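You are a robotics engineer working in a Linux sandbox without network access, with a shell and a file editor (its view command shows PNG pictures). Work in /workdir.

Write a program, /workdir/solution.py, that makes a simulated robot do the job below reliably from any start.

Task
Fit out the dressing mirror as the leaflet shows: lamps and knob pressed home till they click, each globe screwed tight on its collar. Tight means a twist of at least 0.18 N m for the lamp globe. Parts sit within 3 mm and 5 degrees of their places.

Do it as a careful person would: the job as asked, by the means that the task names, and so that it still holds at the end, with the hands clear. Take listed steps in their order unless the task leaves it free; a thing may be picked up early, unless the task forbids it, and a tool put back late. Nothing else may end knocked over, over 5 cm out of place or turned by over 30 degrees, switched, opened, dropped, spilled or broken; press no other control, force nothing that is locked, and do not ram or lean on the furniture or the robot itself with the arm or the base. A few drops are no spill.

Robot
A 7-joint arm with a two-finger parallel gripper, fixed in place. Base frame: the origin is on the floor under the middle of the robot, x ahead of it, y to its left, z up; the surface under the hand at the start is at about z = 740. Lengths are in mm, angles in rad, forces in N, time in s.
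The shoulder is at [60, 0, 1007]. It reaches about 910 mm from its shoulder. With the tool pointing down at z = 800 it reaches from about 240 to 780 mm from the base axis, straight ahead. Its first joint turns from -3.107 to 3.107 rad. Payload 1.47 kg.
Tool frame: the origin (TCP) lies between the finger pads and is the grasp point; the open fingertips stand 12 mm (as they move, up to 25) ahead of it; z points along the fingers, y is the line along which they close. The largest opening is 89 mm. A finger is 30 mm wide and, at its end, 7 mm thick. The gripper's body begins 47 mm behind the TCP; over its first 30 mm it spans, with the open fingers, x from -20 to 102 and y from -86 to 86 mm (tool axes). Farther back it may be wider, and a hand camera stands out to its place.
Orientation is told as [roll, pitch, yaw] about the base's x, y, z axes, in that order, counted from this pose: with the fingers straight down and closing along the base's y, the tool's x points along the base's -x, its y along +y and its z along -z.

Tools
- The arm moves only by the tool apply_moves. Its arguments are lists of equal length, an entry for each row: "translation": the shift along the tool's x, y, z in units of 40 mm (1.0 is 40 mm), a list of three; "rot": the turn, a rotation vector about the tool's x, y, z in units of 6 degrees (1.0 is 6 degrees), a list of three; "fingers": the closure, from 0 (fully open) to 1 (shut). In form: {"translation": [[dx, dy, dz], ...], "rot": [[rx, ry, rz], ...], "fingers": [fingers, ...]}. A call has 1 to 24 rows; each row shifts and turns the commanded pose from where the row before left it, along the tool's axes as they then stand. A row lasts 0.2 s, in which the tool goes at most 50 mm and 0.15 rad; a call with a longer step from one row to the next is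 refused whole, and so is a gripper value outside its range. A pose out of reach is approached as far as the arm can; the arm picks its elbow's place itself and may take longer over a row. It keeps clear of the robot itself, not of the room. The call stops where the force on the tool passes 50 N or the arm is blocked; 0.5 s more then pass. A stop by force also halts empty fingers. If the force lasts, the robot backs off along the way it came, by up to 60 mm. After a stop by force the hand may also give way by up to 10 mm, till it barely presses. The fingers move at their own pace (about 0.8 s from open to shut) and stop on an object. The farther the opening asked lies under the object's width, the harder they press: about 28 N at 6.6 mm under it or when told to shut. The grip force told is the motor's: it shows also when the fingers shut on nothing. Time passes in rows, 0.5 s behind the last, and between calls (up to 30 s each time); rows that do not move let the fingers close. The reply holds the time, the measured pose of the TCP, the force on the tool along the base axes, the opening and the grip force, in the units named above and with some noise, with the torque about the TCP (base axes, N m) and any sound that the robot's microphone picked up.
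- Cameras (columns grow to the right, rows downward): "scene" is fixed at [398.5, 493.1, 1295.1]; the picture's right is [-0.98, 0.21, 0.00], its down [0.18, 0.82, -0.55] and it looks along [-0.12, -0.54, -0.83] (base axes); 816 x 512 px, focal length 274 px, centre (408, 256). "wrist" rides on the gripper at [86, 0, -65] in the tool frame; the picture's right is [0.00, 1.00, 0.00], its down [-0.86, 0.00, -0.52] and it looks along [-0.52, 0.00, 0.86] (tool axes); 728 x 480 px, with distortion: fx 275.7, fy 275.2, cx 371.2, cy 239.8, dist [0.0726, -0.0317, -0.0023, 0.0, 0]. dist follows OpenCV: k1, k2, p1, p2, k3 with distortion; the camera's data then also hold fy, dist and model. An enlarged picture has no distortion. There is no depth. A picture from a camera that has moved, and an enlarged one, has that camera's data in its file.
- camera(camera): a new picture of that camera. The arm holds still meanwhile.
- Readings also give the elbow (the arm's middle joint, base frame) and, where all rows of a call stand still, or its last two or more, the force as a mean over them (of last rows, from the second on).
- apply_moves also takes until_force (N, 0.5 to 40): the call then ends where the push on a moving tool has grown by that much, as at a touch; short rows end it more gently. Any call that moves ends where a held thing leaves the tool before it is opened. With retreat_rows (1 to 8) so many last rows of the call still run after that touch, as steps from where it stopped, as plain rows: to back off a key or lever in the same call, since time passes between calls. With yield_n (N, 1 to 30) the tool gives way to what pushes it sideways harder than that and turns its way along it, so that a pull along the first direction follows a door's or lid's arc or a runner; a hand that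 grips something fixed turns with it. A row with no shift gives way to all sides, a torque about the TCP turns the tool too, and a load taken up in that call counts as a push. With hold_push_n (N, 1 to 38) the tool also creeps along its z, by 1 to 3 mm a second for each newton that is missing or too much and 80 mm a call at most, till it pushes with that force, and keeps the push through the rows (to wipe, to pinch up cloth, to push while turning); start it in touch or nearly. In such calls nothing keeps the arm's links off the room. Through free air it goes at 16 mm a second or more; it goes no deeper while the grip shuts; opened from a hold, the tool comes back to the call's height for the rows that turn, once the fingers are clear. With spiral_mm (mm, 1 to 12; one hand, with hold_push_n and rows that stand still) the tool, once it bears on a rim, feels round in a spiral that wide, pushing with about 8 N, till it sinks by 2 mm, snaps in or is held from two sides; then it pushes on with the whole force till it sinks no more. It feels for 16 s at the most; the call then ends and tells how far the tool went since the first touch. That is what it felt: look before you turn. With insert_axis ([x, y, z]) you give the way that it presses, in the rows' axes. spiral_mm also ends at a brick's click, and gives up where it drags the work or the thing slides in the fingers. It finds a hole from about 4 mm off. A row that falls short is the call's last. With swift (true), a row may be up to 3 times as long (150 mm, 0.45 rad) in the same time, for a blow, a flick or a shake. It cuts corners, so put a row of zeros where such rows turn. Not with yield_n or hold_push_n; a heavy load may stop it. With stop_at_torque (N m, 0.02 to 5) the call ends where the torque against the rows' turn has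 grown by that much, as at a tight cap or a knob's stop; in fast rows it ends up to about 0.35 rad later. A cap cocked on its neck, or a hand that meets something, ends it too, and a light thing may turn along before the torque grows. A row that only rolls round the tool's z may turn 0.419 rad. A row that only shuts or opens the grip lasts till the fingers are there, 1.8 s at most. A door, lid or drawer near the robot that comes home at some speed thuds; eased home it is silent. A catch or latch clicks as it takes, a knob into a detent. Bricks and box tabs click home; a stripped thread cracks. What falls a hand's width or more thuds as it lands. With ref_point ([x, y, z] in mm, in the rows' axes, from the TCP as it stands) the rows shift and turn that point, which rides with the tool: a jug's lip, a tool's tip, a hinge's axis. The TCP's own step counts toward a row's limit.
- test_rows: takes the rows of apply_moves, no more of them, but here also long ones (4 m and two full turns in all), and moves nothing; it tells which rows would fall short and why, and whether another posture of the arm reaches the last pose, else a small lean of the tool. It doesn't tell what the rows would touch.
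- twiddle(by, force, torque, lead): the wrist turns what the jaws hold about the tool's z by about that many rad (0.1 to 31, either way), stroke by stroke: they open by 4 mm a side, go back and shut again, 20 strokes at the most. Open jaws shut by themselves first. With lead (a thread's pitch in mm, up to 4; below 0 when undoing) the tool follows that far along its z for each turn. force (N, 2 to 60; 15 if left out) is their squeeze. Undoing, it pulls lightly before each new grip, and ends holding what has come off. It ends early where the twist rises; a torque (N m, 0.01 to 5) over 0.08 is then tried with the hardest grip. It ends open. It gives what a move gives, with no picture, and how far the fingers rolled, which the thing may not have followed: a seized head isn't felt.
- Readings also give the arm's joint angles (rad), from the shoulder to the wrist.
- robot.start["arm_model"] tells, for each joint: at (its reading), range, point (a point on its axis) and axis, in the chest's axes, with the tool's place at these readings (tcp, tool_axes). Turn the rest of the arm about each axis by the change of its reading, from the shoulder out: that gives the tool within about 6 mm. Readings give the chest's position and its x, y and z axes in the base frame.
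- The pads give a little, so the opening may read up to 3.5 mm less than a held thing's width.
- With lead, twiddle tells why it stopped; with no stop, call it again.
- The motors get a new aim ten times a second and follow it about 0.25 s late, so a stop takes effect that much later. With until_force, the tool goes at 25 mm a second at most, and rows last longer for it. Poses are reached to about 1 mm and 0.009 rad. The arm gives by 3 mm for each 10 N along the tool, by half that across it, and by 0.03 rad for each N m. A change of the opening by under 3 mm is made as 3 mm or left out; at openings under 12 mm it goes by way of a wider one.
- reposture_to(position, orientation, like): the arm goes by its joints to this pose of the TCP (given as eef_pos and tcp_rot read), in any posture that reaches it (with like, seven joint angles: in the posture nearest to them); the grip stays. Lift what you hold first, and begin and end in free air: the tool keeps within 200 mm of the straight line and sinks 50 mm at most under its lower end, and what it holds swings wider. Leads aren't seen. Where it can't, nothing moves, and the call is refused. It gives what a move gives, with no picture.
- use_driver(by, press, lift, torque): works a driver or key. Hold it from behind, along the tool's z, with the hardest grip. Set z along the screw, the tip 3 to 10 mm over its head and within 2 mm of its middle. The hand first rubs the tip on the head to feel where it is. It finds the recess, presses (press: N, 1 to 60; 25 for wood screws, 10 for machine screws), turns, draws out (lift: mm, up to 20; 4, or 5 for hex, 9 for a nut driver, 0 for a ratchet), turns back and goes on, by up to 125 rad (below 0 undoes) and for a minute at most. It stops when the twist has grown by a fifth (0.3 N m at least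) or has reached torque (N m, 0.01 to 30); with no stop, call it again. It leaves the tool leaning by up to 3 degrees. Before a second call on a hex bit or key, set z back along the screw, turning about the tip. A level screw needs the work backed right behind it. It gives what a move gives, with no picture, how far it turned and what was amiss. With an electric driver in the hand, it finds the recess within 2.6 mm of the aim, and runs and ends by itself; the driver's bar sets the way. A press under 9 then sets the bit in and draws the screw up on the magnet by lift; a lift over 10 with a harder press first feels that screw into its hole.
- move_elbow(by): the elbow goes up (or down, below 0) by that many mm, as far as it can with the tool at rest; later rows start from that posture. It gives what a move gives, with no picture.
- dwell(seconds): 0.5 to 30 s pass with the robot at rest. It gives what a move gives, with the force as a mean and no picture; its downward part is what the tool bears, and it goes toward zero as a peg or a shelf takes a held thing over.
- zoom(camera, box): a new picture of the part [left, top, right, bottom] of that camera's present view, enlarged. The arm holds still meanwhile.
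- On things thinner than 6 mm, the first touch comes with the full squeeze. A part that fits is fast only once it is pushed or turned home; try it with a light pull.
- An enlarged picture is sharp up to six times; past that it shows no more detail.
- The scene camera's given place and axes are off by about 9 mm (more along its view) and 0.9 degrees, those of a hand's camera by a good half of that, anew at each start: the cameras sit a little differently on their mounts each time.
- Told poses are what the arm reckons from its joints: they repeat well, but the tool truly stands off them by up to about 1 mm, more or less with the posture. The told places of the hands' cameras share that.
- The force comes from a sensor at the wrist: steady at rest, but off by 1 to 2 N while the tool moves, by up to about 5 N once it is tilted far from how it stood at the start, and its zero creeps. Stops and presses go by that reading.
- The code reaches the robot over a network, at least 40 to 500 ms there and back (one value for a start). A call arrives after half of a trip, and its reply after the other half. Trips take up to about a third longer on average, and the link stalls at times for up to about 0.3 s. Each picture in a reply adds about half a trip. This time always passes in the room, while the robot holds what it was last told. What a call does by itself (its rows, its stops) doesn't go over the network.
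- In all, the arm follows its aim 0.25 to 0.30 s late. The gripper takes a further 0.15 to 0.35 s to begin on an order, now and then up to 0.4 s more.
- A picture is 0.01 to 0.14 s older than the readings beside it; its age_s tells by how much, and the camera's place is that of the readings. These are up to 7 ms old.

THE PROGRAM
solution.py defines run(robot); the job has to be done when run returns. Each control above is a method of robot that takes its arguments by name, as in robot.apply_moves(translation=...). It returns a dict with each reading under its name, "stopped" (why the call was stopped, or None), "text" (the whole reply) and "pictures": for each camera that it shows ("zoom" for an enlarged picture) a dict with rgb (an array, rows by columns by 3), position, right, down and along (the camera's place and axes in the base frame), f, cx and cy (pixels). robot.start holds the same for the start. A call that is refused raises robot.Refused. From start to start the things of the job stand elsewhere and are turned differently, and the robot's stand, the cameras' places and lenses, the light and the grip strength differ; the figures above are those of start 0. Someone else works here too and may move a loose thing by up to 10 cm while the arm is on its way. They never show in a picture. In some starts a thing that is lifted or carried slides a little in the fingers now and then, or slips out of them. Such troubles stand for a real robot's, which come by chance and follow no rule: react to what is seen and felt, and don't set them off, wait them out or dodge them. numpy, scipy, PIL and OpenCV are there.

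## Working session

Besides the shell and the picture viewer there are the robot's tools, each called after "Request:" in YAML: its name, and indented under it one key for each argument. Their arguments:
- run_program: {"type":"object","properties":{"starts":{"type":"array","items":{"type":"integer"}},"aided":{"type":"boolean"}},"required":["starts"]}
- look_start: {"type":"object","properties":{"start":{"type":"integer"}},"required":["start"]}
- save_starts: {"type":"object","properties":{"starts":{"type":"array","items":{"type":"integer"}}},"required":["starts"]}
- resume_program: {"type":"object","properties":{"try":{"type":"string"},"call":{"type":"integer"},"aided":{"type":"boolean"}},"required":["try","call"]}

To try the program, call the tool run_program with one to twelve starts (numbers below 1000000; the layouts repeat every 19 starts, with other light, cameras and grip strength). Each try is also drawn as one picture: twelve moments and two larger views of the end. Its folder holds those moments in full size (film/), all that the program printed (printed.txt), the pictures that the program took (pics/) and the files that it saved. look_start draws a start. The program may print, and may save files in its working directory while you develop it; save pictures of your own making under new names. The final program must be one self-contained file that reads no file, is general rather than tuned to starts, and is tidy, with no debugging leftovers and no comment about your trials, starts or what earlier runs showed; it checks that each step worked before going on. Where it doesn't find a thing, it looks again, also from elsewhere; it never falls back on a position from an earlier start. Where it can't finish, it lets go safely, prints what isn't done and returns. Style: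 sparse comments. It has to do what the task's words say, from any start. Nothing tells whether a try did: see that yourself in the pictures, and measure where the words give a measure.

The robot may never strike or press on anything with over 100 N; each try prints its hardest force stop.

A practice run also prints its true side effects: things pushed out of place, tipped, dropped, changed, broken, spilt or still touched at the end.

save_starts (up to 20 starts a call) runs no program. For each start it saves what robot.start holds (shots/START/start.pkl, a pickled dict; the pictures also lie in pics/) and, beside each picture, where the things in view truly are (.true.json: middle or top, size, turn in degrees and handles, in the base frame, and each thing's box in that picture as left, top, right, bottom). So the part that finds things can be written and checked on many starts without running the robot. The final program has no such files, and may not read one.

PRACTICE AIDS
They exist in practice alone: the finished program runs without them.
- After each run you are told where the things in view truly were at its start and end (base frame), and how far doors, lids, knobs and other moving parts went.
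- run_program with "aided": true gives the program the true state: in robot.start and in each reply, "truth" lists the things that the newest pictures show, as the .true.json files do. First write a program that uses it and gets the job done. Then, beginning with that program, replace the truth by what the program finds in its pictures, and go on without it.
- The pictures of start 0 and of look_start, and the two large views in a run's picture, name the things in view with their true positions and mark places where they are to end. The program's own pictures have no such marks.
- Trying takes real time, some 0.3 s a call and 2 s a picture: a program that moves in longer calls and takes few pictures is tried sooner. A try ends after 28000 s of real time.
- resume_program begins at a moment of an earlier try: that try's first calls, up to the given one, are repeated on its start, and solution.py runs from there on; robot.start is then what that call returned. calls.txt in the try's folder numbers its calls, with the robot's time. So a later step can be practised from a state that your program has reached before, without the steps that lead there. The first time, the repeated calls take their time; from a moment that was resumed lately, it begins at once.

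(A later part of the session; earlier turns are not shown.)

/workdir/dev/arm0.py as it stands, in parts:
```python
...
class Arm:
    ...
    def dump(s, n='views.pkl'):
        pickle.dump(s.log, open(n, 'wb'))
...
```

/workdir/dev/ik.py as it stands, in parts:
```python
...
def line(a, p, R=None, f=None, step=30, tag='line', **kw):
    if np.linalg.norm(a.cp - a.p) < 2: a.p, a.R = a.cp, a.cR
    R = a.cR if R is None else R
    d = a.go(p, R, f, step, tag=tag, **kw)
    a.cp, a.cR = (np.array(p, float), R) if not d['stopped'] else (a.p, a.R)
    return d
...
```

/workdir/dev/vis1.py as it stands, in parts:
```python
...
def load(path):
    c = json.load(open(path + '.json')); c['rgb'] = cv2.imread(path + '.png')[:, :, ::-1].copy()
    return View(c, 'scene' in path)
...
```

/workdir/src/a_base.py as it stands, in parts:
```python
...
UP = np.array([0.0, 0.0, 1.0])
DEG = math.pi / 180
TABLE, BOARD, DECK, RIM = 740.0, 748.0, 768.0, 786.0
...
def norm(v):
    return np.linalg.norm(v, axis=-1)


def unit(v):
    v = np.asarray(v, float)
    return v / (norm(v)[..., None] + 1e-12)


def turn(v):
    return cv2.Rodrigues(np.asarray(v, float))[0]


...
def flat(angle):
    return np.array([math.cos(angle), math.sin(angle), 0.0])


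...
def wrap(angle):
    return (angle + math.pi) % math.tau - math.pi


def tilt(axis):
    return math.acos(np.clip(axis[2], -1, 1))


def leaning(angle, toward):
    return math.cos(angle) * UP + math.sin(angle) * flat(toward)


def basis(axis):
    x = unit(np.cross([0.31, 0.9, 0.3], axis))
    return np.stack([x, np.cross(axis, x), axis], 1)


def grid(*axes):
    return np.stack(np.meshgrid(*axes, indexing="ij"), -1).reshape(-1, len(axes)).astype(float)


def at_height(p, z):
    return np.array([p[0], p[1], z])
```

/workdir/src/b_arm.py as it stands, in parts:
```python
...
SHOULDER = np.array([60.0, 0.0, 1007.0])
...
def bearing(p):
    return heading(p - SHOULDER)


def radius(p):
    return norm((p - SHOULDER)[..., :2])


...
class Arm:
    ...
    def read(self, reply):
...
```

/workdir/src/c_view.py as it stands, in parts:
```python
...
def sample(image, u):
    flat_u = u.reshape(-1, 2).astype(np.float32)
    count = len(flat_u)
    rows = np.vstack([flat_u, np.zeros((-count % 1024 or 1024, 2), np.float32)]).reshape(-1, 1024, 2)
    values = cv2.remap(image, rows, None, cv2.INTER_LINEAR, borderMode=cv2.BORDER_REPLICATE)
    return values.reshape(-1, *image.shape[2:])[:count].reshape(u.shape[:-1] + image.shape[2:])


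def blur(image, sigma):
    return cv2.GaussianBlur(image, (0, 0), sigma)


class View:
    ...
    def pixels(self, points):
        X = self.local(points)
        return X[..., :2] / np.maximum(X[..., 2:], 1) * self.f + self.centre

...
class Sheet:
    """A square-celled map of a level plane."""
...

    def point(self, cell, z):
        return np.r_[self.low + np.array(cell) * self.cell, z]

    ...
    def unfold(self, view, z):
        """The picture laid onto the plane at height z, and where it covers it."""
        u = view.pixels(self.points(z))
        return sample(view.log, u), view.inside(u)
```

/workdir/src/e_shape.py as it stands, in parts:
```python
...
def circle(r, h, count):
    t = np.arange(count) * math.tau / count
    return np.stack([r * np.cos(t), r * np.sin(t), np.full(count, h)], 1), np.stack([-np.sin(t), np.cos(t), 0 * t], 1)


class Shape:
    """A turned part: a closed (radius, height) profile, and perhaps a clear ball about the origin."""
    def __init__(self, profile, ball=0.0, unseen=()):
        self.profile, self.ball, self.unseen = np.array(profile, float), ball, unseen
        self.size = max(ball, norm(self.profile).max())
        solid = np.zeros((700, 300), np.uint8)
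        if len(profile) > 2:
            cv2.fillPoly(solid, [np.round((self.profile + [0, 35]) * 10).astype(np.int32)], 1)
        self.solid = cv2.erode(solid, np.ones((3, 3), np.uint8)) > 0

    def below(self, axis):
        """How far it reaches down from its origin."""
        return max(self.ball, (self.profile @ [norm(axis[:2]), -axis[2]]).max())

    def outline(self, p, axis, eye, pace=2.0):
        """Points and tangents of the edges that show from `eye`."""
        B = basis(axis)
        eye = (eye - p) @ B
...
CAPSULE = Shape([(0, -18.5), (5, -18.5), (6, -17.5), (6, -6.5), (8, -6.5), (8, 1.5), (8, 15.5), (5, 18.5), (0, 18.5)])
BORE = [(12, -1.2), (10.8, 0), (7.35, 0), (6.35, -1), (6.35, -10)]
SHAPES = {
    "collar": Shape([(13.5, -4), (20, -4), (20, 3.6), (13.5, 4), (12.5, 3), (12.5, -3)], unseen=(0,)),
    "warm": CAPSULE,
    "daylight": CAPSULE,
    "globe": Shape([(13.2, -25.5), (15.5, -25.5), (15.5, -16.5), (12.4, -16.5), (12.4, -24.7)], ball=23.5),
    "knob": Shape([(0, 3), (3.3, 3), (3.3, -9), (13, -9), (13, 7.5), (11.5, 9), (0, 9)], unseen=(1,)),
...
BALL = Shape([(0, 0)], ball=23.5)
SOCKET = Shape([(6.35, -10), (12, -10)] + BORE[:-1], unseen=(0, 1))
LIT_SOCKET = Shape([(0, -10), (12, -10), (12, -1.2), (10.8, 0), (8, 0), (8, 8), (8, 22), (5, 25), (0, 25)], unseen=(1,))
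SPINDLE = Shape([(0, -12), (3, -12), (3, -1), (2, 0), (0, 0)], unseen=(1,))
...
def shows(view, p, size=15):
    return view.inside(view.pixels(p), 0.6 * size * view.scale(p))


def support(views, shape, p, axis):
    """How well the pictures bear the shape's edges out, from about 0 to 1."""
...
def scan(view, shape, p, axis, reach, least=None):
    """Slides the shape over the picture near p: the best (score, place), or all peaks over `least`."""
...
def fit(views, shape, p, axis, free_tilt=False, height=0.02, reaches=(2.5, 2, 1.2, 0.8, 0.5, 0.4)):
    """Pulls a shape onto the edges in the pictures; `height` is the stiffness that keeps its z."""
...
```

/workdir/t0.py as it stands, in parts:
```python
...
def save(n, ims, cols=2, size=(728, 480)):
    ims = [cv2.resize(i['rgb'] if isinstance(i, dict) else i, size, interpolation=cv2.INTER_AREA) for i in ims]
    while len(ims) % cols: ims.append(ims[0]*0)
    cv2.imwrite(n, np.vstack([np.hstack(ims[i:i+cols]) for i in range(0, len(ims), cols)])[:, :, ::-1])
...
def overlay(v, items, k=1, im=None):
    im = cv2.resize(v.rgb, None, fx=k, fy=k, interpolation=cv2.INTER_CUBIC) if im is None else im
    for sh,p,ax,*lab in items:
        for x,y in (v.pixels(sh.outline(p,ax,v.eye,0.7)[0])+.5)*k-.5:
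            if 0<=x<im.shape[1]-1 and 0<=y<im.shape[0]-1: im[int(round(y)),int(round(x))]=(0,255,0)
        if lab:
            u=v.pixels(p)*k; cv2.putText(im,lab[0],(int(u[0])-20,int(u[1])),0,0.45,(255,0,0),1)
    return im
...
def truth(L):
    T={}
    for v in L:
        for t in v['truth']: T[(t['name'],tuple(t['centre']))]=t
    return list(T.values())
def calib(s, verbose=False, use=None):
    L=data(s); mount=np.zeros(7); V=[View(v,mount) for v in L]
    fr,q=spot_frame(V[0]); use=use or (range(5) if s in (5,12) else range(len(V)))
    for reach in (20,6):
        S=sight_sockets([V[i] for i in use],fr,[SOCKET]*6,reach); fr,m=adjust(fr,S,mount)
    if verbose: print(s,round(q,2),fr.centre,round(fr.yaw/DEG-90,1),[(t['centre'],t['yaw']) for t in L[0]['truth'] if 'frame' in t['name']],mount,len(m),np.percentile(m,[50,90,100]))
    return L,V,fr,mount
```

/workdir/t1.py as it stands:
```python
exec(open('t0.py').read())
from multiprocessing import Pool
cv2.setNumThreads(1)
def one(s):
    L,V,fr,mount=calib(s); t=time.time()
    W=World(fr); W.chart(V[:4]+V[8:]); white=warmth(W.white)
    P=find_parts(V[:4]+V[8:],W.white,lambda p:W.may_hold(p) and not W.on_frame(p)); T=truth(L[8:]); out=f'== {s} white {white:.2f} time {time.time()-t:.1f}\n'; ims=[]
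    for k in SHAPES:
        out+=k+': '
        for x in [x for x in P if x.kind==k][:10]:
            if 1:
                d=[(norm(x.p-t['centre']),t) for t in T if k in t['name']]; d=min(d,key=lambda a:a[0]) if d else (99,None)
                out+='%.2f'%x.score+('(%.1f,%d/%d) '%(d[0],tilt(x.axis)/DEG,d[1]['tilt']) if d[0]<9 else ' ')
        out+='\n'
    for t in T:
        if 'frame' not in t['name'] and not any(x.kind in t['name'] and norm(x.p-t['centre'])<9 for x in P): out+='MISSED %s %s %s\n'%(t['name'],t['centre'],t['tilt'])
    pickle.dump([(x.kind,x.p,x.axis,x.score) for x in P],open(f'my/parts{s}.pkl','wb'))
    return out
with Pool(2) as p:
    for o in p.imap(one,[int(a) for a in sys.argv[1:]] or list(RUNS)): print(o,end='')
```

```bash
cd /workdir; mkdir -p old && cp -r src old/src1; cat > src/d_frame.py <<'E'
# ---------------------------------------------------------------- the frame

SEATS = np.array([[-80, -115], [-80, 115], [80, -115], [80, 115], [0, -115], [0, 115], [-94.5, 0]])
SHAFT, SHAFT_TOP = 6, 780.0
SEATED = {"collar": 772.0, "warm": 792.5, "daylight": 792.5, "globe": 801.5, "knob": 778.0}


@dataclass
class Slab:
    """A level rectangle, given by the middle of its top; the frame's own x points away from the knob."""
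    centre: np.ndarray
    yaw: float
    half: tuple = (120, 150)

    def point(self, xy, z):
        return at_height(self.centre + turn(self.yaw * UP)[:, :2] @ xy, z)

    def covers(self, points, margin=0.0):
        own = (points - self.centre) @ turn(self.yaw * UP)[:, :2]
        return (np.abs(own) < np.add(self.half, margin)).all(-1)


def spot_frame(view):
    """Rough pose of the pink border round the glass, and how clearly it shows."""
    sheet = Sheet((-100, -900), (1100, 900), 5)
    image, seen = sheet.unfold(view, DECK)
    pink = image @ [1, -1.8, 0.8]
    if seen.sum() < 3000:
        return None, 0
    pink = np.where(seen, np.clip((pink - np.median(pink[seen]) - 0.1) * 15, -1, 1), 0).astype(np.float32)
    offsets = Sheet((-220, -220), (221, 221), 5).points(0)
    best = None, 0
    for yaw in np.arange(0, 360, 3) * DEG:
        x, y, _ = np.moveaxis(offsets @ turn(yaw * UP), -1, 0)
        border = (np.abs(x) < 120) & (np.abs(y) < 150) & ~((np.abs(x - 20) < 87) & (np.abs(y) < 77))
        rest = (np.abs(x) < 140) & (np.abs(y) < 170) & ~border
        match = cv2.filter2D(pink, -1, (border / border.sum() - rest / rest.sum()) / 2, borderType=cv2.BORDER_CONSTANT)
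        _, top, _, cell = cv2.minMaxLoc(match)
        if top > best[1]:
            best = Slab(sheet.point(cell, DECK), wrap(yaw)), top
    return best


def sight_sockets(views, frame, marks, reach):
    """For every socket that shows near its expected place: the view, its place on the frame and its pixel."""
    sightings = []
    for view in views:
        for xy, (shape, z) in zip(SEATS[:SHAFT], marks):
            p = frame.point(xy, z)
            for _, p in scan(view, shape, p, UP, reach) if shows(view, p, 20) else []:
                p, _ = fit([view], shape, p, UP, height=1e3, reaches=(1.5, 0.8, 0.5))
                if support([view], shape, p, UP) > 0.3:
                    sightings.append((view, xy, z, view.pixels(p)))
    return sightings


def adjust(frame, sightings, mount=None):
    """Fits the frame, and the camera's mount if one is given, to sightings; also gives their misses in mm."""
    def posed(x):
        if mount is not None:
            mount[:] = x[3:]
        return Slab(at_height(x, DECK), x[2] / 100)

    def misses(x):
        slab = posed(x)
        return np.array([(view.pixels(slab.point(xy, z)) - u) / view.scale(slab.point(xy, z))
                         for view, xy, z, u in sightings])

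    x = np.r_[frame.centre[:2], 100 * frame.yaw, [] if mount is None else mount]
    for scale in (3, 0.5):
        x = least_squares(lambda x: np.r_[misses(x).ravel(), 0.05 * x[3:]], x, loss="cauchy", f_scale=scale).x
    return posed(x), norm(misses(x))


E
python3 - <<'E'
import re
s=open('/workdir/src/e_shape.py').read()
s=s.replace('''        self.solid = cv2.erode(solid, np.ones((3, 3), np.uint8)) > 0
''','''        self.solid = cv2.erode(solid, np.ones((3, 3), np.uint8)) > 0
        arc = [ball * flat(a)[:2] for a in np.linspace(-1.57, 1.57, 12)] if ball else []
        self.points = np.vstack([np.zeros((1, 3))] + [
            circle(r, h, 1 + round(8 * r))[0] for line in (self.profile, arc) for a, b in zip(line, line[1:])
            for r, h in np.linspace(a, b, 2 + int(1.3 * norm(b - a)))])

    def skin(self, p, axis, every=1):
        return p + self.points[::every] @ basis(axis).T
''')
s=s.replace('''BORE = [(12, -1.2), (10.8, 0), (7.35, 0), (6.35, -1), (6.35, -10)]
''','')
s=s.replace('''SOCKET = Shape([(6.35, -10), (12, -10)] + BORE[:-1], unseen=(0, 1))''','''SOCKET = Shape([(6.35, -10), (12, -10), (12, -1.2), (10.8, 0), (7.35, 0), (6.35, -1)], unseen=(0, 1))''')
open('/workdir/src/e_shape.py','w').write(s)
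E
cat > src/f_detect.py <<'E'
# ---------------------------------------------------------------- loose parts

LAMPS = ("warm", "daylight")
CORNERS = np.array([[-1, -1], [1, -1], [1, 1], [-1, 1]])
USUAL_SUPPORT = {"collar": 0.62, "warm": 0.42, "daylight": 0.42, "globe": 0.46, "knob": 0.62, "cup": 0.68}
CREDIBLE = 0.68


def fan(*rings):
    return [leaning(angle * DEG, i * math.tau / count) for angle, count in rings for i in range(count)]


LAMP_AXES = fan((0, 1), (90, 24), (65, 12), (115, 12))
AXES = {
    "collar": fan((0, 1), (20, 8)),
    "warm": LAMP_AXES,
    "daylight": LAMP_AXES,
    "globe": fan((0, 1), (20, 6), (78, 24), (105, 20), (135, 16), (159, 10), (180, 1)),
    "knob": fan((0, 1), (22, 6), (90, 16), (180, 1)),
    "cup": [UP],
}


@dataclass(eq=False)
class Part:
    kind: str
    p: np.ndarray
    axis: np.ndarray
    score: float = 1.0
    failed: tuple = ()

    @property
    def shape(self):
        return SHAPES[self.kind]

    @property
    def bottom(self):
        return self.p[2] - self.shape.below(self.axis)

    def spine(self):
        """Points along its middle, and its thickness round them."""
        if self.kind in LAMPS:
            return self.p + np.linspace(-12, 12, 5)[:, None] * self.axis, 8
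        return self.p[None], {"collar": 20, "globe": 24, "knob": 13, "cup": 12}[self.kind]

    def overlaps(self, other):
        (a, ra), (b, rb) = self.spine(), other.spine()
        if "cup" in (self.kind, other.kind) and any(x.kind in LAMPS and tilt(x.axis) < 0.5 for x in (self, other)):
            return False
        return norm(a[:, None] - b).min() < max(ra, rb) + 0.25 * min(ra, rb)


def warmth(log):
    return log[..., 0] - log[..., 2]


def tint(view, p, axis):
    """How much warmer a lamp's head looks than its white band."""
    side = unit(np.cross(axis, view.eye - p))
    front = np.cross(side, axis)
    ring = np.array([front * math.cos(a) + side * math.sin(a) for a in np.linspace(-0.9, 0.9, 7)]) * 8
    head, band = (np.median(warmth(sample(view.log, view.pixels(p + ring + np.array(heights)[:, None, None] * axis))))
                  for heights in ((5, 9, 13, 17), (-4, -2.5, -1)))
    return head - band


def likeness(views, kind, p, axis):
    """About 1 for a part that is really there."""
    score = support(views, SHAPES[kind], p, axis) / USUAL_SUPPORT[kind]
    if kind in LAMPS:
        share = max(tint(view, p, axis) / (0.7 if kind == "warm" else -0.25) for view in views)
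        score *= np.clip(share, 0.3 + 0.5 * (tilt(axis) < 0.3), 1)
    return score


def best_views(views, p, size):
    return sorted((view for view in views if shows(view, p, size)), key=lambda view: norm(view.eye - p) / view.f)[:4]


def settle(world, views, kind, p, reach, axes=None, head=0):
    """The best fitting part of that kind whose middle, or the point `head` up its axis, is near p."""
    shape, free = SHAPES[kind], kind != "cup"
    views = best_views(views, p, shape.size)
    if not views:
        return None
    guesses = [(score, q, axis) for axis in axes or AXES[kind]
               for score, q in scan(views[0], shape, p - head * axis, axis, reach)]
    fits = []
    for _, q, axis in sorted(guesses, key=lambda guess: -guess[0])[:5 if kind in LAMPS else 2]:
        q, axis = fit(views[:1], shape, q, axis, free, 0.3, (2.5, 1.5, 1))
        heights = [q[2]] + [level + shape.below(axis) for level in world.levels(q, shape.size)]
        q = max((views[0].ground(views[0].pixels(q), z) for z in heights), key=lambda q: support(views, shape, q, axis))
        q, axis = fit(views, shape, q, axis, free, 0.1, (2, 1.5, 1, 0.7, 0.5, 0.4))
        part = Part(kind, q, axis, likeness(views, kind, q, axis))
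        part.score -= 0.06 * max(min(abs(part.bottom - level) for level in world.levels(q, shape.size)) - 3, 0)
        fits.append(part)
    return max(fits, key=lambda part: part.score, default=None)


def hints(world, view, allowed):
    """Places in one picture that are worth a closer fit: (strength, kind, place)."""
    found = []
    for u in grid(np.arange(60, view.size[0], 121), np.arange(60, view.size[1], 120)):
        spots = [p for p in view.ground(u + 50 * CORNERS, BOARD) if allowed(p)]
        if spots:
            level = max(np.median(world.ground(np.array(spots))), BOARD - 2)
            for kind, shape, rise in (("collar", SHAPES["collar"], 4), ("globe", SHAPES["globe"], 25.5),
                                      ("globe", BALL, 20), ("knob", SHAPES["knob"], 9), ("cup", SHAPES["cup"], 16)):
                p = view.ground(u, level + rise)
                found += [(score / USUAL_SUPPORT[kind], kind, q)
                          for score, q in scan(view, shape, p, UP, 64 / view.scale(p), 0.2)]
    shade = warmth(view.log - world.white)
    for kind, mask in (("warm", shade > 1.05), ("daylight", shade < -0.25)):
        depth = cv2.distanceTransform((mask & (view.blind == 0)).astype(np.uint8), cv2.DIST_L2, 5)
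        for row, column in np.argwhere((depth == cv2.dilate(depth, np.ones((15, 15)))) & (depth > 2.5)):
            p = view.ground([column, row], world.ground(view.ground([column, row], 756)) + 9)
            if 2.5 < depth[row, column] / view.scale(p) < 11:
                found.append((0.5 + view.log[row, column].max() / 50, kind, p))
    return found


def find_parts(world, views, allowed, known=()):
    """The known parts, and others that the pictures show where `allowed` holds, likeliest first."""
    tried, parts, fitted = [], list(known), world.fitted_parts()
    for _, kind, p in sorted((h for view in views for h in hints(world, view, allowed)), key=lambda h: -h[0]):
        if not allowed(p) or any(k == kind and norm(q - p) < 6 for k, q in tried):
            continue
        if any(x.score > 0.9 and norm(x.spine()[0] - p).min() < 0.8 * x.spine()[1] for x in parts + fitted):
            continue
        tried.append((kind, p))
        part = settle(world, views, kind, p, 9, head=10 * (kind in LAMPS))
        if part and part.score > CREDIBLE and not world.mimics(part):
            parts.append(part)
    kept = []
    for part in sorted(parts, key=lambda x: -x.score - 0.1 * (x in known)):
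        if not any(part.overlaps(other) for other in kept):
            kept.append(part)
    return kept


E
cat > src/g_world.py <<'E'
# ---------------------------------------------------------------- the table

MAP = Sheet((-400, -900), (1000, 900), 2)


def disc(r):
    y, x = np.mgrid[-int(r):int(r) + 1, -int(r):int(r) + 1]
    return (np.hypot(x, y) <= r + 0.01).astype(np.uint8)


def opened(mask, r):
    return cv2.morphologyEx(mask.astype(np.uint8), cv2.MORPH_OPEN, disc(r)) > 0


def patches(mask, least):
    """Outer contours of at least so many cells, largest first."""
    contours = cv2.findContours(mask.astype(np.uint8), cv2.RETR_EXTERNAL, cv2.CHAIN_APPROX_NONE)[0]
    return [c[:, 0] for c in sorted(contours, key=cv2.contourArea, reverse=True) if cv2.contourArea(c) > least]


def hull(shape, points):
    corners = cv2.convexHull(np.round(points).astype(np.int32))
    return cv2.fillConvexPoly(np.zeros(shape, np.uint8), corners, 1) > 0


def rectangle(points, z):
    """The slab that most of a contour follows."""
    def gaps(x):
        return (np.abs((points - x[:2]) @ turn(x[4] * UP)[:2, :2]) - x[2:4]).max(1)

    fits = []
    for angle in np.arange(0, 90, 15) * DEG:
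        low, high = np.percentile(points @ turn(angle * UP)[:2, :2], [8, 92], axis=0)
        guess = np.r_[turn(angle * UP)[:2, :2] @ (low + high) / 2, (high - low) / 2, angle]
        fits.append(least_squares(gaps, guess, loss="cauchy", f_scale=2, x_scale=[1, 1, 1, 1, 0.005]))
    x = min(fits, key=lambda result: result.cost).x
    return Slab(at_height(x, z), x[4], tuple(x[2:4] + 1))


class World:
    def __init__(self):
        self.frame = None
        self.boards, self.parts = [], []
        self.fitted = [[] for _ in SEATS]
        self.white = np.zeros(3)
        self.top = np.zeros(MAP.shape, bool)
        self.tall = np.full(MAP.shape, RIM + 45, np.float32)

    def seat(self, number, z):
        return self.frame.point(SEATS[number], z)

    def mark(self, number):
        """What shows at a seat: a shape and the height of its origin."""
        kinds = self.fitted[number]
        if "globe" in kinds:
            return SHAPES["globe"], SEATED["globe"]
        return (SPINDLE, SHAFT_TOP) if number == SHAFT else (LIT_SOCKET if len(kinds) > 1 else SOCKET, RIM)

    def fitted_parts(self):
        return [Part(kind, self.seat(i, SEATED[kind]), UP) for i, kinds in enumerate(self.fitted) for kind in kinds]

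    def mimics(self, part):
        """Whether a find is more likely a socket, or something already fitted, than a loose part."""
        if part.kind == "cup" and self.ground(part.p) != BOARD:
            return True
        sockets = [Part("cup", self.seat(i, DECK + 9), UP) for i in range(SHAFT)] if part.kind == "knob" else []
        return any(part.overlaps(other) for other in sockets + self.fitted_parts())

    def ground(self, points, margin=0.0):
        z = np.full(points.shape[:-1], TABLE)
        for slab in self.boards + [self.frame] * (self.frame is not None):
            z = np.where(slab.covers(points, margin), slab.centre[2], z)
        return z

    def levels(self, p, size):
        """The heights that a thing near p may rest on."""
        levels = set(self.ground(p + circle(size, 0, 12)[0]))
        if min(norm(self.seat(i, p[2]) - p) for i in range(len(SEATS))) < size + 12:
            levels |= {DECK + 6, DECK + 12, RIM}
        return levels

    def may_hold(self, p):
        cells = MAP.cells(p + circle(22, 0, 8)[0])
        return sample(self.top.view(np.uint8), cells).any() and not (sample(self.tall, cells) > 0).all()

    def chart(self, views):
        """Maps the bare table, the boards on it and whatever else stands there."""
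        rims = [sample(view.log, view.pixels(p + circle(9, 0, 20)[0]))
                for view in views for p in (self.seat(i, RIM) for i in range(SHAFT)) if shows(view, p)]
        if rims and not any(self.fitted):
            rims = np.vstack(rims)
            self.white = np.median(rims - rims[:, 1:2], axis=0)
        bare, lit, wood, seen = (np.zeros(MAP.shape, np.float32) for _ in range(4))
        for view in views:
            image, covered = MAP.unfold(view, TABLE)
            image = blur(image, 1) - self.white
            grey_green = covered & (np.abs(warmth(image) + 0.11) < 0.12) & (image @ [-1, 2, -1] > 0.025)
            bare += grey_green
            lit += grey_green & (image[..., 1] > np.percentile(view.log[..., 1], 85) - 0.45)
            image, covered = MAP.unfold(view, BOARD)
            wood += covered & (warmth(image - self.white) > 0.3)
            seen += covered
        places = MAP.points(0)
        frame = self.frame.covers(places, 6)
        bare, lit = (opened(x & ~frame, 3) for x in (bare > 0, lit > 0.3 * seen))
        whole = patches(cv2.dilate((lit | frame).astype(np.uint8), disc(6)), 0)[0]
        self.top = cv2.erode(hull(MAP.shape, whole).astype(np.uint8), disc(6)) > 0
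        wood = opened((wood > 0.4 * seen) & self.top & ~frame, 2)
        self.boards = [rectangle(MAP.low + rim * MAP.cell, BOARD) for rim in patches(wood, 3000)
                       if wood[hull(MAP.shape, rim)].mean() > 0.5 and radius(MAP.point(rim.mean(0), 0)) < 800]
        known = bare | frame | (self.ground(places) > TABLE)
        outward = places - at_height(SHOULDER, 0)
        distance = norm(outward)
        behind = (distance > 680) & (unit(outward) @ flat(bearing(self.frame.centre)) > 0.8)
        self.tall[:] = 0
        for rim in patches(opened((self.top | behind) & (seen > 0) & ~known, 8), 2200):
            patch = hull(MAP.shape, np.vstack([rim, rim + 100 * unit(outward[rim[:, 1], rim[:, 0], :2])])) & ~known
            self.tall[patch] = TABLE + np.minimum(25 + 2.2 * (distance[patch] - distance[patch].min()), 260)
        self.top &= seen > 0

    def relief(self, sheet, skip=None):
        """The height of everything known, cell by cell."""
        places = sheet.points(0)
        heights = np.maximum(sample(self.tall, MAP.cells(places)), self.ground(places, 0.3)).astype(np.float32)
        things = [(part.shape, part.p, part.axis) for part in self.parts + self.fitted_parts() if part is not skip]
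        if self.frame:
            things += [(SOCKET, self.seat(i, RIM), UP) for i in range(SHAFT)] + [(SPINDLE, self.seat(SHAFT, SHAFT_TOP), UP)]
        for shape, p, axis in things:
            if (sheet.cells(p) > -30).all() and (sheet.cells(p) < np.array(sheet.shape[::-1]) + 30).all():
                points = shape.skin(p, axis, 1 if sheet.cell < 2 else 5)
                np.maximum.at(heights, sheet.index(points), points[:, 2])
        return heights


E
python3 - <<'E'
s=open('/workdir/src/c_view.py').read()
s=s.replace('''    def point(self, cell, z):''','''    def index(self, points):
        cells = np.clip(self.cells(points) + 0.5, 0, np.array(self.shape[::-1]) - 1).astype(int)
        return cells[..., 1], cells[..., 0]

    def point(self, cell, z):''')
open('/workdir/src/c_view.py','w').write(s)
s=open('/workdir/t0.py').read()
s=s.replace('[SOCKET]*6','[(SOCKET,RIM)]*6')
s+='''
def world(s):
    L,V,fr,mount=calib(s); W=World(); W.frame=fr; W.chart(V[:4]+V[8:]); return L,V,W
'''
open('/workdir/t0.py','w').write(s)
s=open('/workdir/t1.py').read()
s=s.replace('''    L,V,fr,mount=calib(s); t=time.time()
    W=World(fr); W.chart(V[:4]+V[8:]); white=warmth(W.white)
    P=find_parts(V[:4]+V[8:],W.white,lambda p:W.may_hold(p) and not W.on_frame(p));''','''    L,V,W=world(s); t=time.time(); white=warmth(W.white)
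    P=find_parts(W,V[:4]+V[8:],lambda p:W.may_hold(p) and not W.frame.covers(p));''').replace("    pickle.dump(","    out+=str([np.round(b.half,1) for b in W.boards])+'\\n'\n    pickle.dump(")
open('/workdir/t1.py','w').write(s)
E
time OMP_NUM_THREADS=1 python3 t1.py 0 2 4 5 9 12 13
```

```text
== 0 white 0.08 time 31.7
collar: 1.08(1.3,0/0) 1.08(0.7,14/15) 1.05(1.7,1/0) 1.04(1.6,17/18) 1.01(0.9,3/0) 1.00(1.5,0/0) 
warm: 1.12(0.7,90/90) 1.05(1.9,90/90) 0.93 0.71(2.6,91/90) 
daylight: 1.20(1.3,90/90) 0.71(1.8,87/90) 
globe: 1.51(1.5,158/159) 1.17 1.13(1.7,0/0) 1.08(1.3,0/0) 0.96 0.85(0.4,1/0) 
knob: 1.07 
cup: 1.08 1.01 1.00 1.00 0.99 0.96 
[array([125.5, 100.3]), array([123.9, 100.4])]
== 2 white 0.03 time 36.7
collar: 1.11(0.4,13/14) 1.07(0.8,2/0) 1.07(0.8,16/16) 1.07(1.1,2/0) 1.01(0.7,1/0) 0.91(0.9,0/0) 
warm: 1.31(0.8,90/90) 1.04 1.01(0.6,90/90) 1.00(0.8,90/90) 
daylight: 1.03(0.2,90/90) 0.87(1.4,89/90) 
globe: 1.48 1.37(4.3,0/0) 1.29(0.5,0/0) 1.09(1.3,1/0) 0.91 
knob: 0.93 
cup: 1.09 1.08 1.06 1.00 0.97 0.96 
MISSED lamp globe [568.0, 267.0, 773.0] 0
[array([125.6, 102.1]), array([124.8,  99.9])]
== 4 white 0.10 time 26.1
collar: 1.06(0.3,12/14) 1.03(0.9,14/14) 1.00(1.0,0/0) 0.99(0.6,0/0) 0.99(0.8,1/0) 0.88(2.1,6/0) 
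warm: 1.30(0.7,90/90) 1.18(0.8,90/90) 1.11 1.08(0.9,90/90) 
daylight: 1.07(0.4,89/90) 1.05(1.2,90/90) 
globe: 1.30(3.6,0/0) 1.23 1.04(0.7,0/0) 1.02 0.93(1.1,0/0) 0.85(1.2,76/78) 
knob: 1.12 0.78 0.75 
cup: 1.04 1.00 1.00 0.99 0.99 0.94 
[array([126.2, 101.8]), array([125.1, 100.7])]
== 5 white 0.05 time 28.8
collar: 1.06(1.2,1/0) 1.02(1.1,1/0) 1.02(1.3,14/14) 1.02(0.9,4/0) 0.98(0.8,0/0) 0.97(0.9,1/0) 
warm: 1.13(1.0,92/90) 1.12(0.6,101/102) 1.05(0.8,90/90) 1.01 
daylight: 1.25(1.3,1/0) 1.10(0.8,89/90) 
globe: 1.29 1.27 1.06(5.7,0/0) 1.00(0.7,77/77) 0.86(0.9,0/0) 0.84(1.0,1/0) 
knob: 1.02 
cup: 1.04 1.02 1.01 0.99 0.98 
[array([101.9, 124.8]), array([100.1, 123.8])]
== 9 white 0.04 time 34.0
collar: 1.07(0.8,16/16) 1.07(0.6,13/14) 1.05(1.1,1/0) 1.04(0.7,18/21) 1.04(1.0,1/0) 1.01(1.1,24/24) 
warm: 1.15(1.6,90/90) 1.10(1.2,90/90) 1.09 1.04(1.1,89/90) 
daylight: 1.12(1.0,90/90) 0.95(0.9,89/90) 
globe: 1.33(3.3,0/0) 1.25 1.02 0.98(4.9,0/0) 0.97(1.6,1/0) 0.96(0.9,1/0) 0.70 
knob: 1.11 0.87 
cup: 1.08 1.04 1.03 1.02 1.02 1.02 
[array([125.5, 102.2]), array([124.3, 100.3])]
== 12 white 0.08 time 30.5
collar: 1.09(0.8,0/0) 1.06(0.8,13/14) 1.06(1.6,1/0) 1.04(1.0,2/0) 1.03(0.7,0/0) 1.03(1.1,0/0) 
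warm: 1.26(0.9,90/90) 1.08 1.06(0.6,90/90) 
daylight: 1.11(0.5,102/103) 1.08(0.7,89/90) 
globe: 1.23 1.10(0.4,0/0) 0.98(1.2,0/0) 0.95(1.1,1/0) 0.88(1.2,0/0) 0.83 
knob: 0.95 
cup: 1.06 1.02 0.99 0.99 0.98 0.92 
MISSED warm lamp capsule [350.0, 541.0, 748.0] 90
[array([125.1, 101.9]), array([124. ,  99.5])]
== 13 white 0.02 time 26.4
collar: 1.09(0.8,15/16) 1.05(3.2,9/0) 1.04(1.4,1/0) 1.04(1.2,0/0) 1.03(1.3,0/0) 1.02(1.0,0/0) 
warm: 1.24(1.5,90/90) 1.20(1.4,89/90) 1.10 1.04(1.4,90/90) 
daylight: 0.98(1.2,100/101) 0.97(1.0,89/90) 
globe: 1.37 1.27(3.4,1/0) 1.21 1.21(1.3,1/0) 1.17(0.9,0/0) 1.00(1.3,0/0) 
knob: 1.08 0.69 
cup: 1.07 1.02 0.98 0.96 0.96 0.94 
[array([125.5, 101.7]), array([125.2,  99.7])]
real	2m11.423s
user	3m53.492s
sys	0m1.581s
```

```bash
cd /workdir; cat > t6.py <<'E'
exec(open('t0.py').read())
ims=[]
for s,p in ((2,[568,267,773]),(12,[350,541,748]),(5,None),(9,None)):
    L,V,W=world(s); P=pickle.load(open(f'my/parts{s}.pkl','rb')); VV=V[:4]+V[8:]
    if p is None:
        T=[t for t in truth(L[8:]) if 'globe' in t['name']]
        x=max([x for x in P if x[0]=='globe'],key=lambda x:min(norm(x[1]-t['centre']) for t in T)%9*(min(norm(x[1]-t['centre']) for t in T)<9)); p=x[1]; print(s,x,[t['centre'] for t in T])
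    p=np.array(p,float); vs=best_views(VV,p,20)[:4]; print(s,len(vs))
    for v in (vs*4)[:4]:
        k=300/(130*v.scale(p)); im=overlay(v,[(SHAPES[k_],p_,a) for k_,p_,a,sc in P if norm(p_-p)<80],k); u=(v.pixels(p)+.5)*k
        ims.append(cv2.getRectSubPix(im,(300,300),(float(u[0]),float(u[1]))))
    if s==2:
        print([(round(h[0],2),h[1],h[2]) for v in VV for h in hints(W,v,lambda p:True) if norm(h[2]-p)<25]); print(settle(W,VV,'globe',p,9))
    if s==12: print([t for t in truth(L) if 'warm' in t['name']])
save('my/o.png',ims,4,(300,300))
E
python3 t6.py | cut -c1-1500
```

```text
2 3
[(np.float32(0.52), 'collar', array([567.99, 265.83, 752.  ])), (np.float32(0.79), 'globe', array([566.8 , 266.97, 773.5 ])), (np.float32(0.79), 'globe', array([568.97, 264.44, 768.  ])), (np.float32(0.37), 'knob', array([560.54, 276.12, 757.  ])), (np.float32(0.58), 'knob', array([566.54, 268.49, 757.  ])), (np.float32(0.48), 'cup', array([564.51, 270.2 , 764.  ])), (np.float32(0.35), 'collar', array([572.72, 263.8 , 750.  ])), (np.float32(0.45), 'knob', array([565.38, 267.45, 755.  ])), (np.float32(0.36), 'cup', array([562.46, 269.13, 762.  ])), (np.float32(0.34), 'cup', array([559.71, 263.69, 762.  ])), (np.float32(0.39), 'collar', array([568.05, 267.86, 752.  ])), (np.float32(0.39), 'knob', array([564.71, 261.34, 757.  ])), (np.float32(0.33), 'knob', array([559.87, 256.63, 757.  ])), (np.float32(0.37), 'cup', array([564.96, 263.13, 764.  ])), (np.float32(0.37), 'cup', array([559.8 , 261.29, 764.  ])), (np.float32(0.53), 'collar', array([566.29, 267.13, 752.  ])), (np.float32(0.42), 'collar', array([563.13, 275.5 , 752.  ])), (np.float32(0.8), 'globe', array([567.7 , 266.24, 773.5 ])), (np.float32(1.22), 'globe', array([565.84, 268.04, 768.  ])), (np.float32(0.44), 'globe', array([557.94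, 260.3 , 768.  ])), (np.float32(0.52), 'knob', array([568.12, 262.85, 757.  ])), (np.float32(0.56), 'cup', array([568.68, 263.7 , 764.  ])), (np.float32(0.44), 'collar', array([573.31, 261.74, 752.  ])), (np.float32(0.54), 'collar', array([567.88, 265.27, 752.  ])), (np.float32(0.63), 'glo
Part(kind='globe', p=array([567.55, 268.43, 771.73]), axis=array([-0.49, -0.86,  0.16]), score=np.float64(0.6224590005774634), failed=())
12 4
[{'name': 'warm lamp capsule', 'centre': [406.0, 682.0, 748.0], 'size': [16.0, 16.0, 37.0], 'yaw': -79.0, 'tilt': 90, 'foot_top_z': [740.0, 756.0]}, {'name': 'warm lamp capsule', 'centre': [290.0, 775.0, 748.0], 'size': [16.0, 16.0, 37.0], 'yaw': -116.0, 'tilt': 90, 'foot_top_z': [740.0, 756.0]}, {'name': 'warm lamp capsule', 'centre': [360.0, 531.0, 748.0], 'size': [16.0, 16.0, 37.0], 'yaw': -54.0, 'tilt': 90, 'foot_top_z': [738.0, 757.0]}, {'name': 'warm lamp capsule', 'centre': [350.0, 541.0, 748.0], 'size': [16.0, 16.0, 37.0], 'yaw': -47.0, 'tilt': 90, 'foot_top_z': [738.0, 758.0]}]
5 ('globe', array([ 490.24, -163.55,  767.35]), array([ 0.01, -0.01,  1.  ]), np.float64(1.0607560914707164)) [[405.0, -136.0, 773.0], [369.0, -283.0, 773.0], [490.0, -163.0, 773.0], [480.0, -454.0, 763.0]]
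5 2
9 ('globe', array([599.19, 106.84, 768.82]), array([-0.01, -0.  ,  1.  ]), np.float64(0.9778383910123535)) [[447.0, 175.0, 773.0], [519.0, 49.0, 773.0], [532.0, 214.0, 773.0], [597.0, 108.0, 773.0]]
9 3
```

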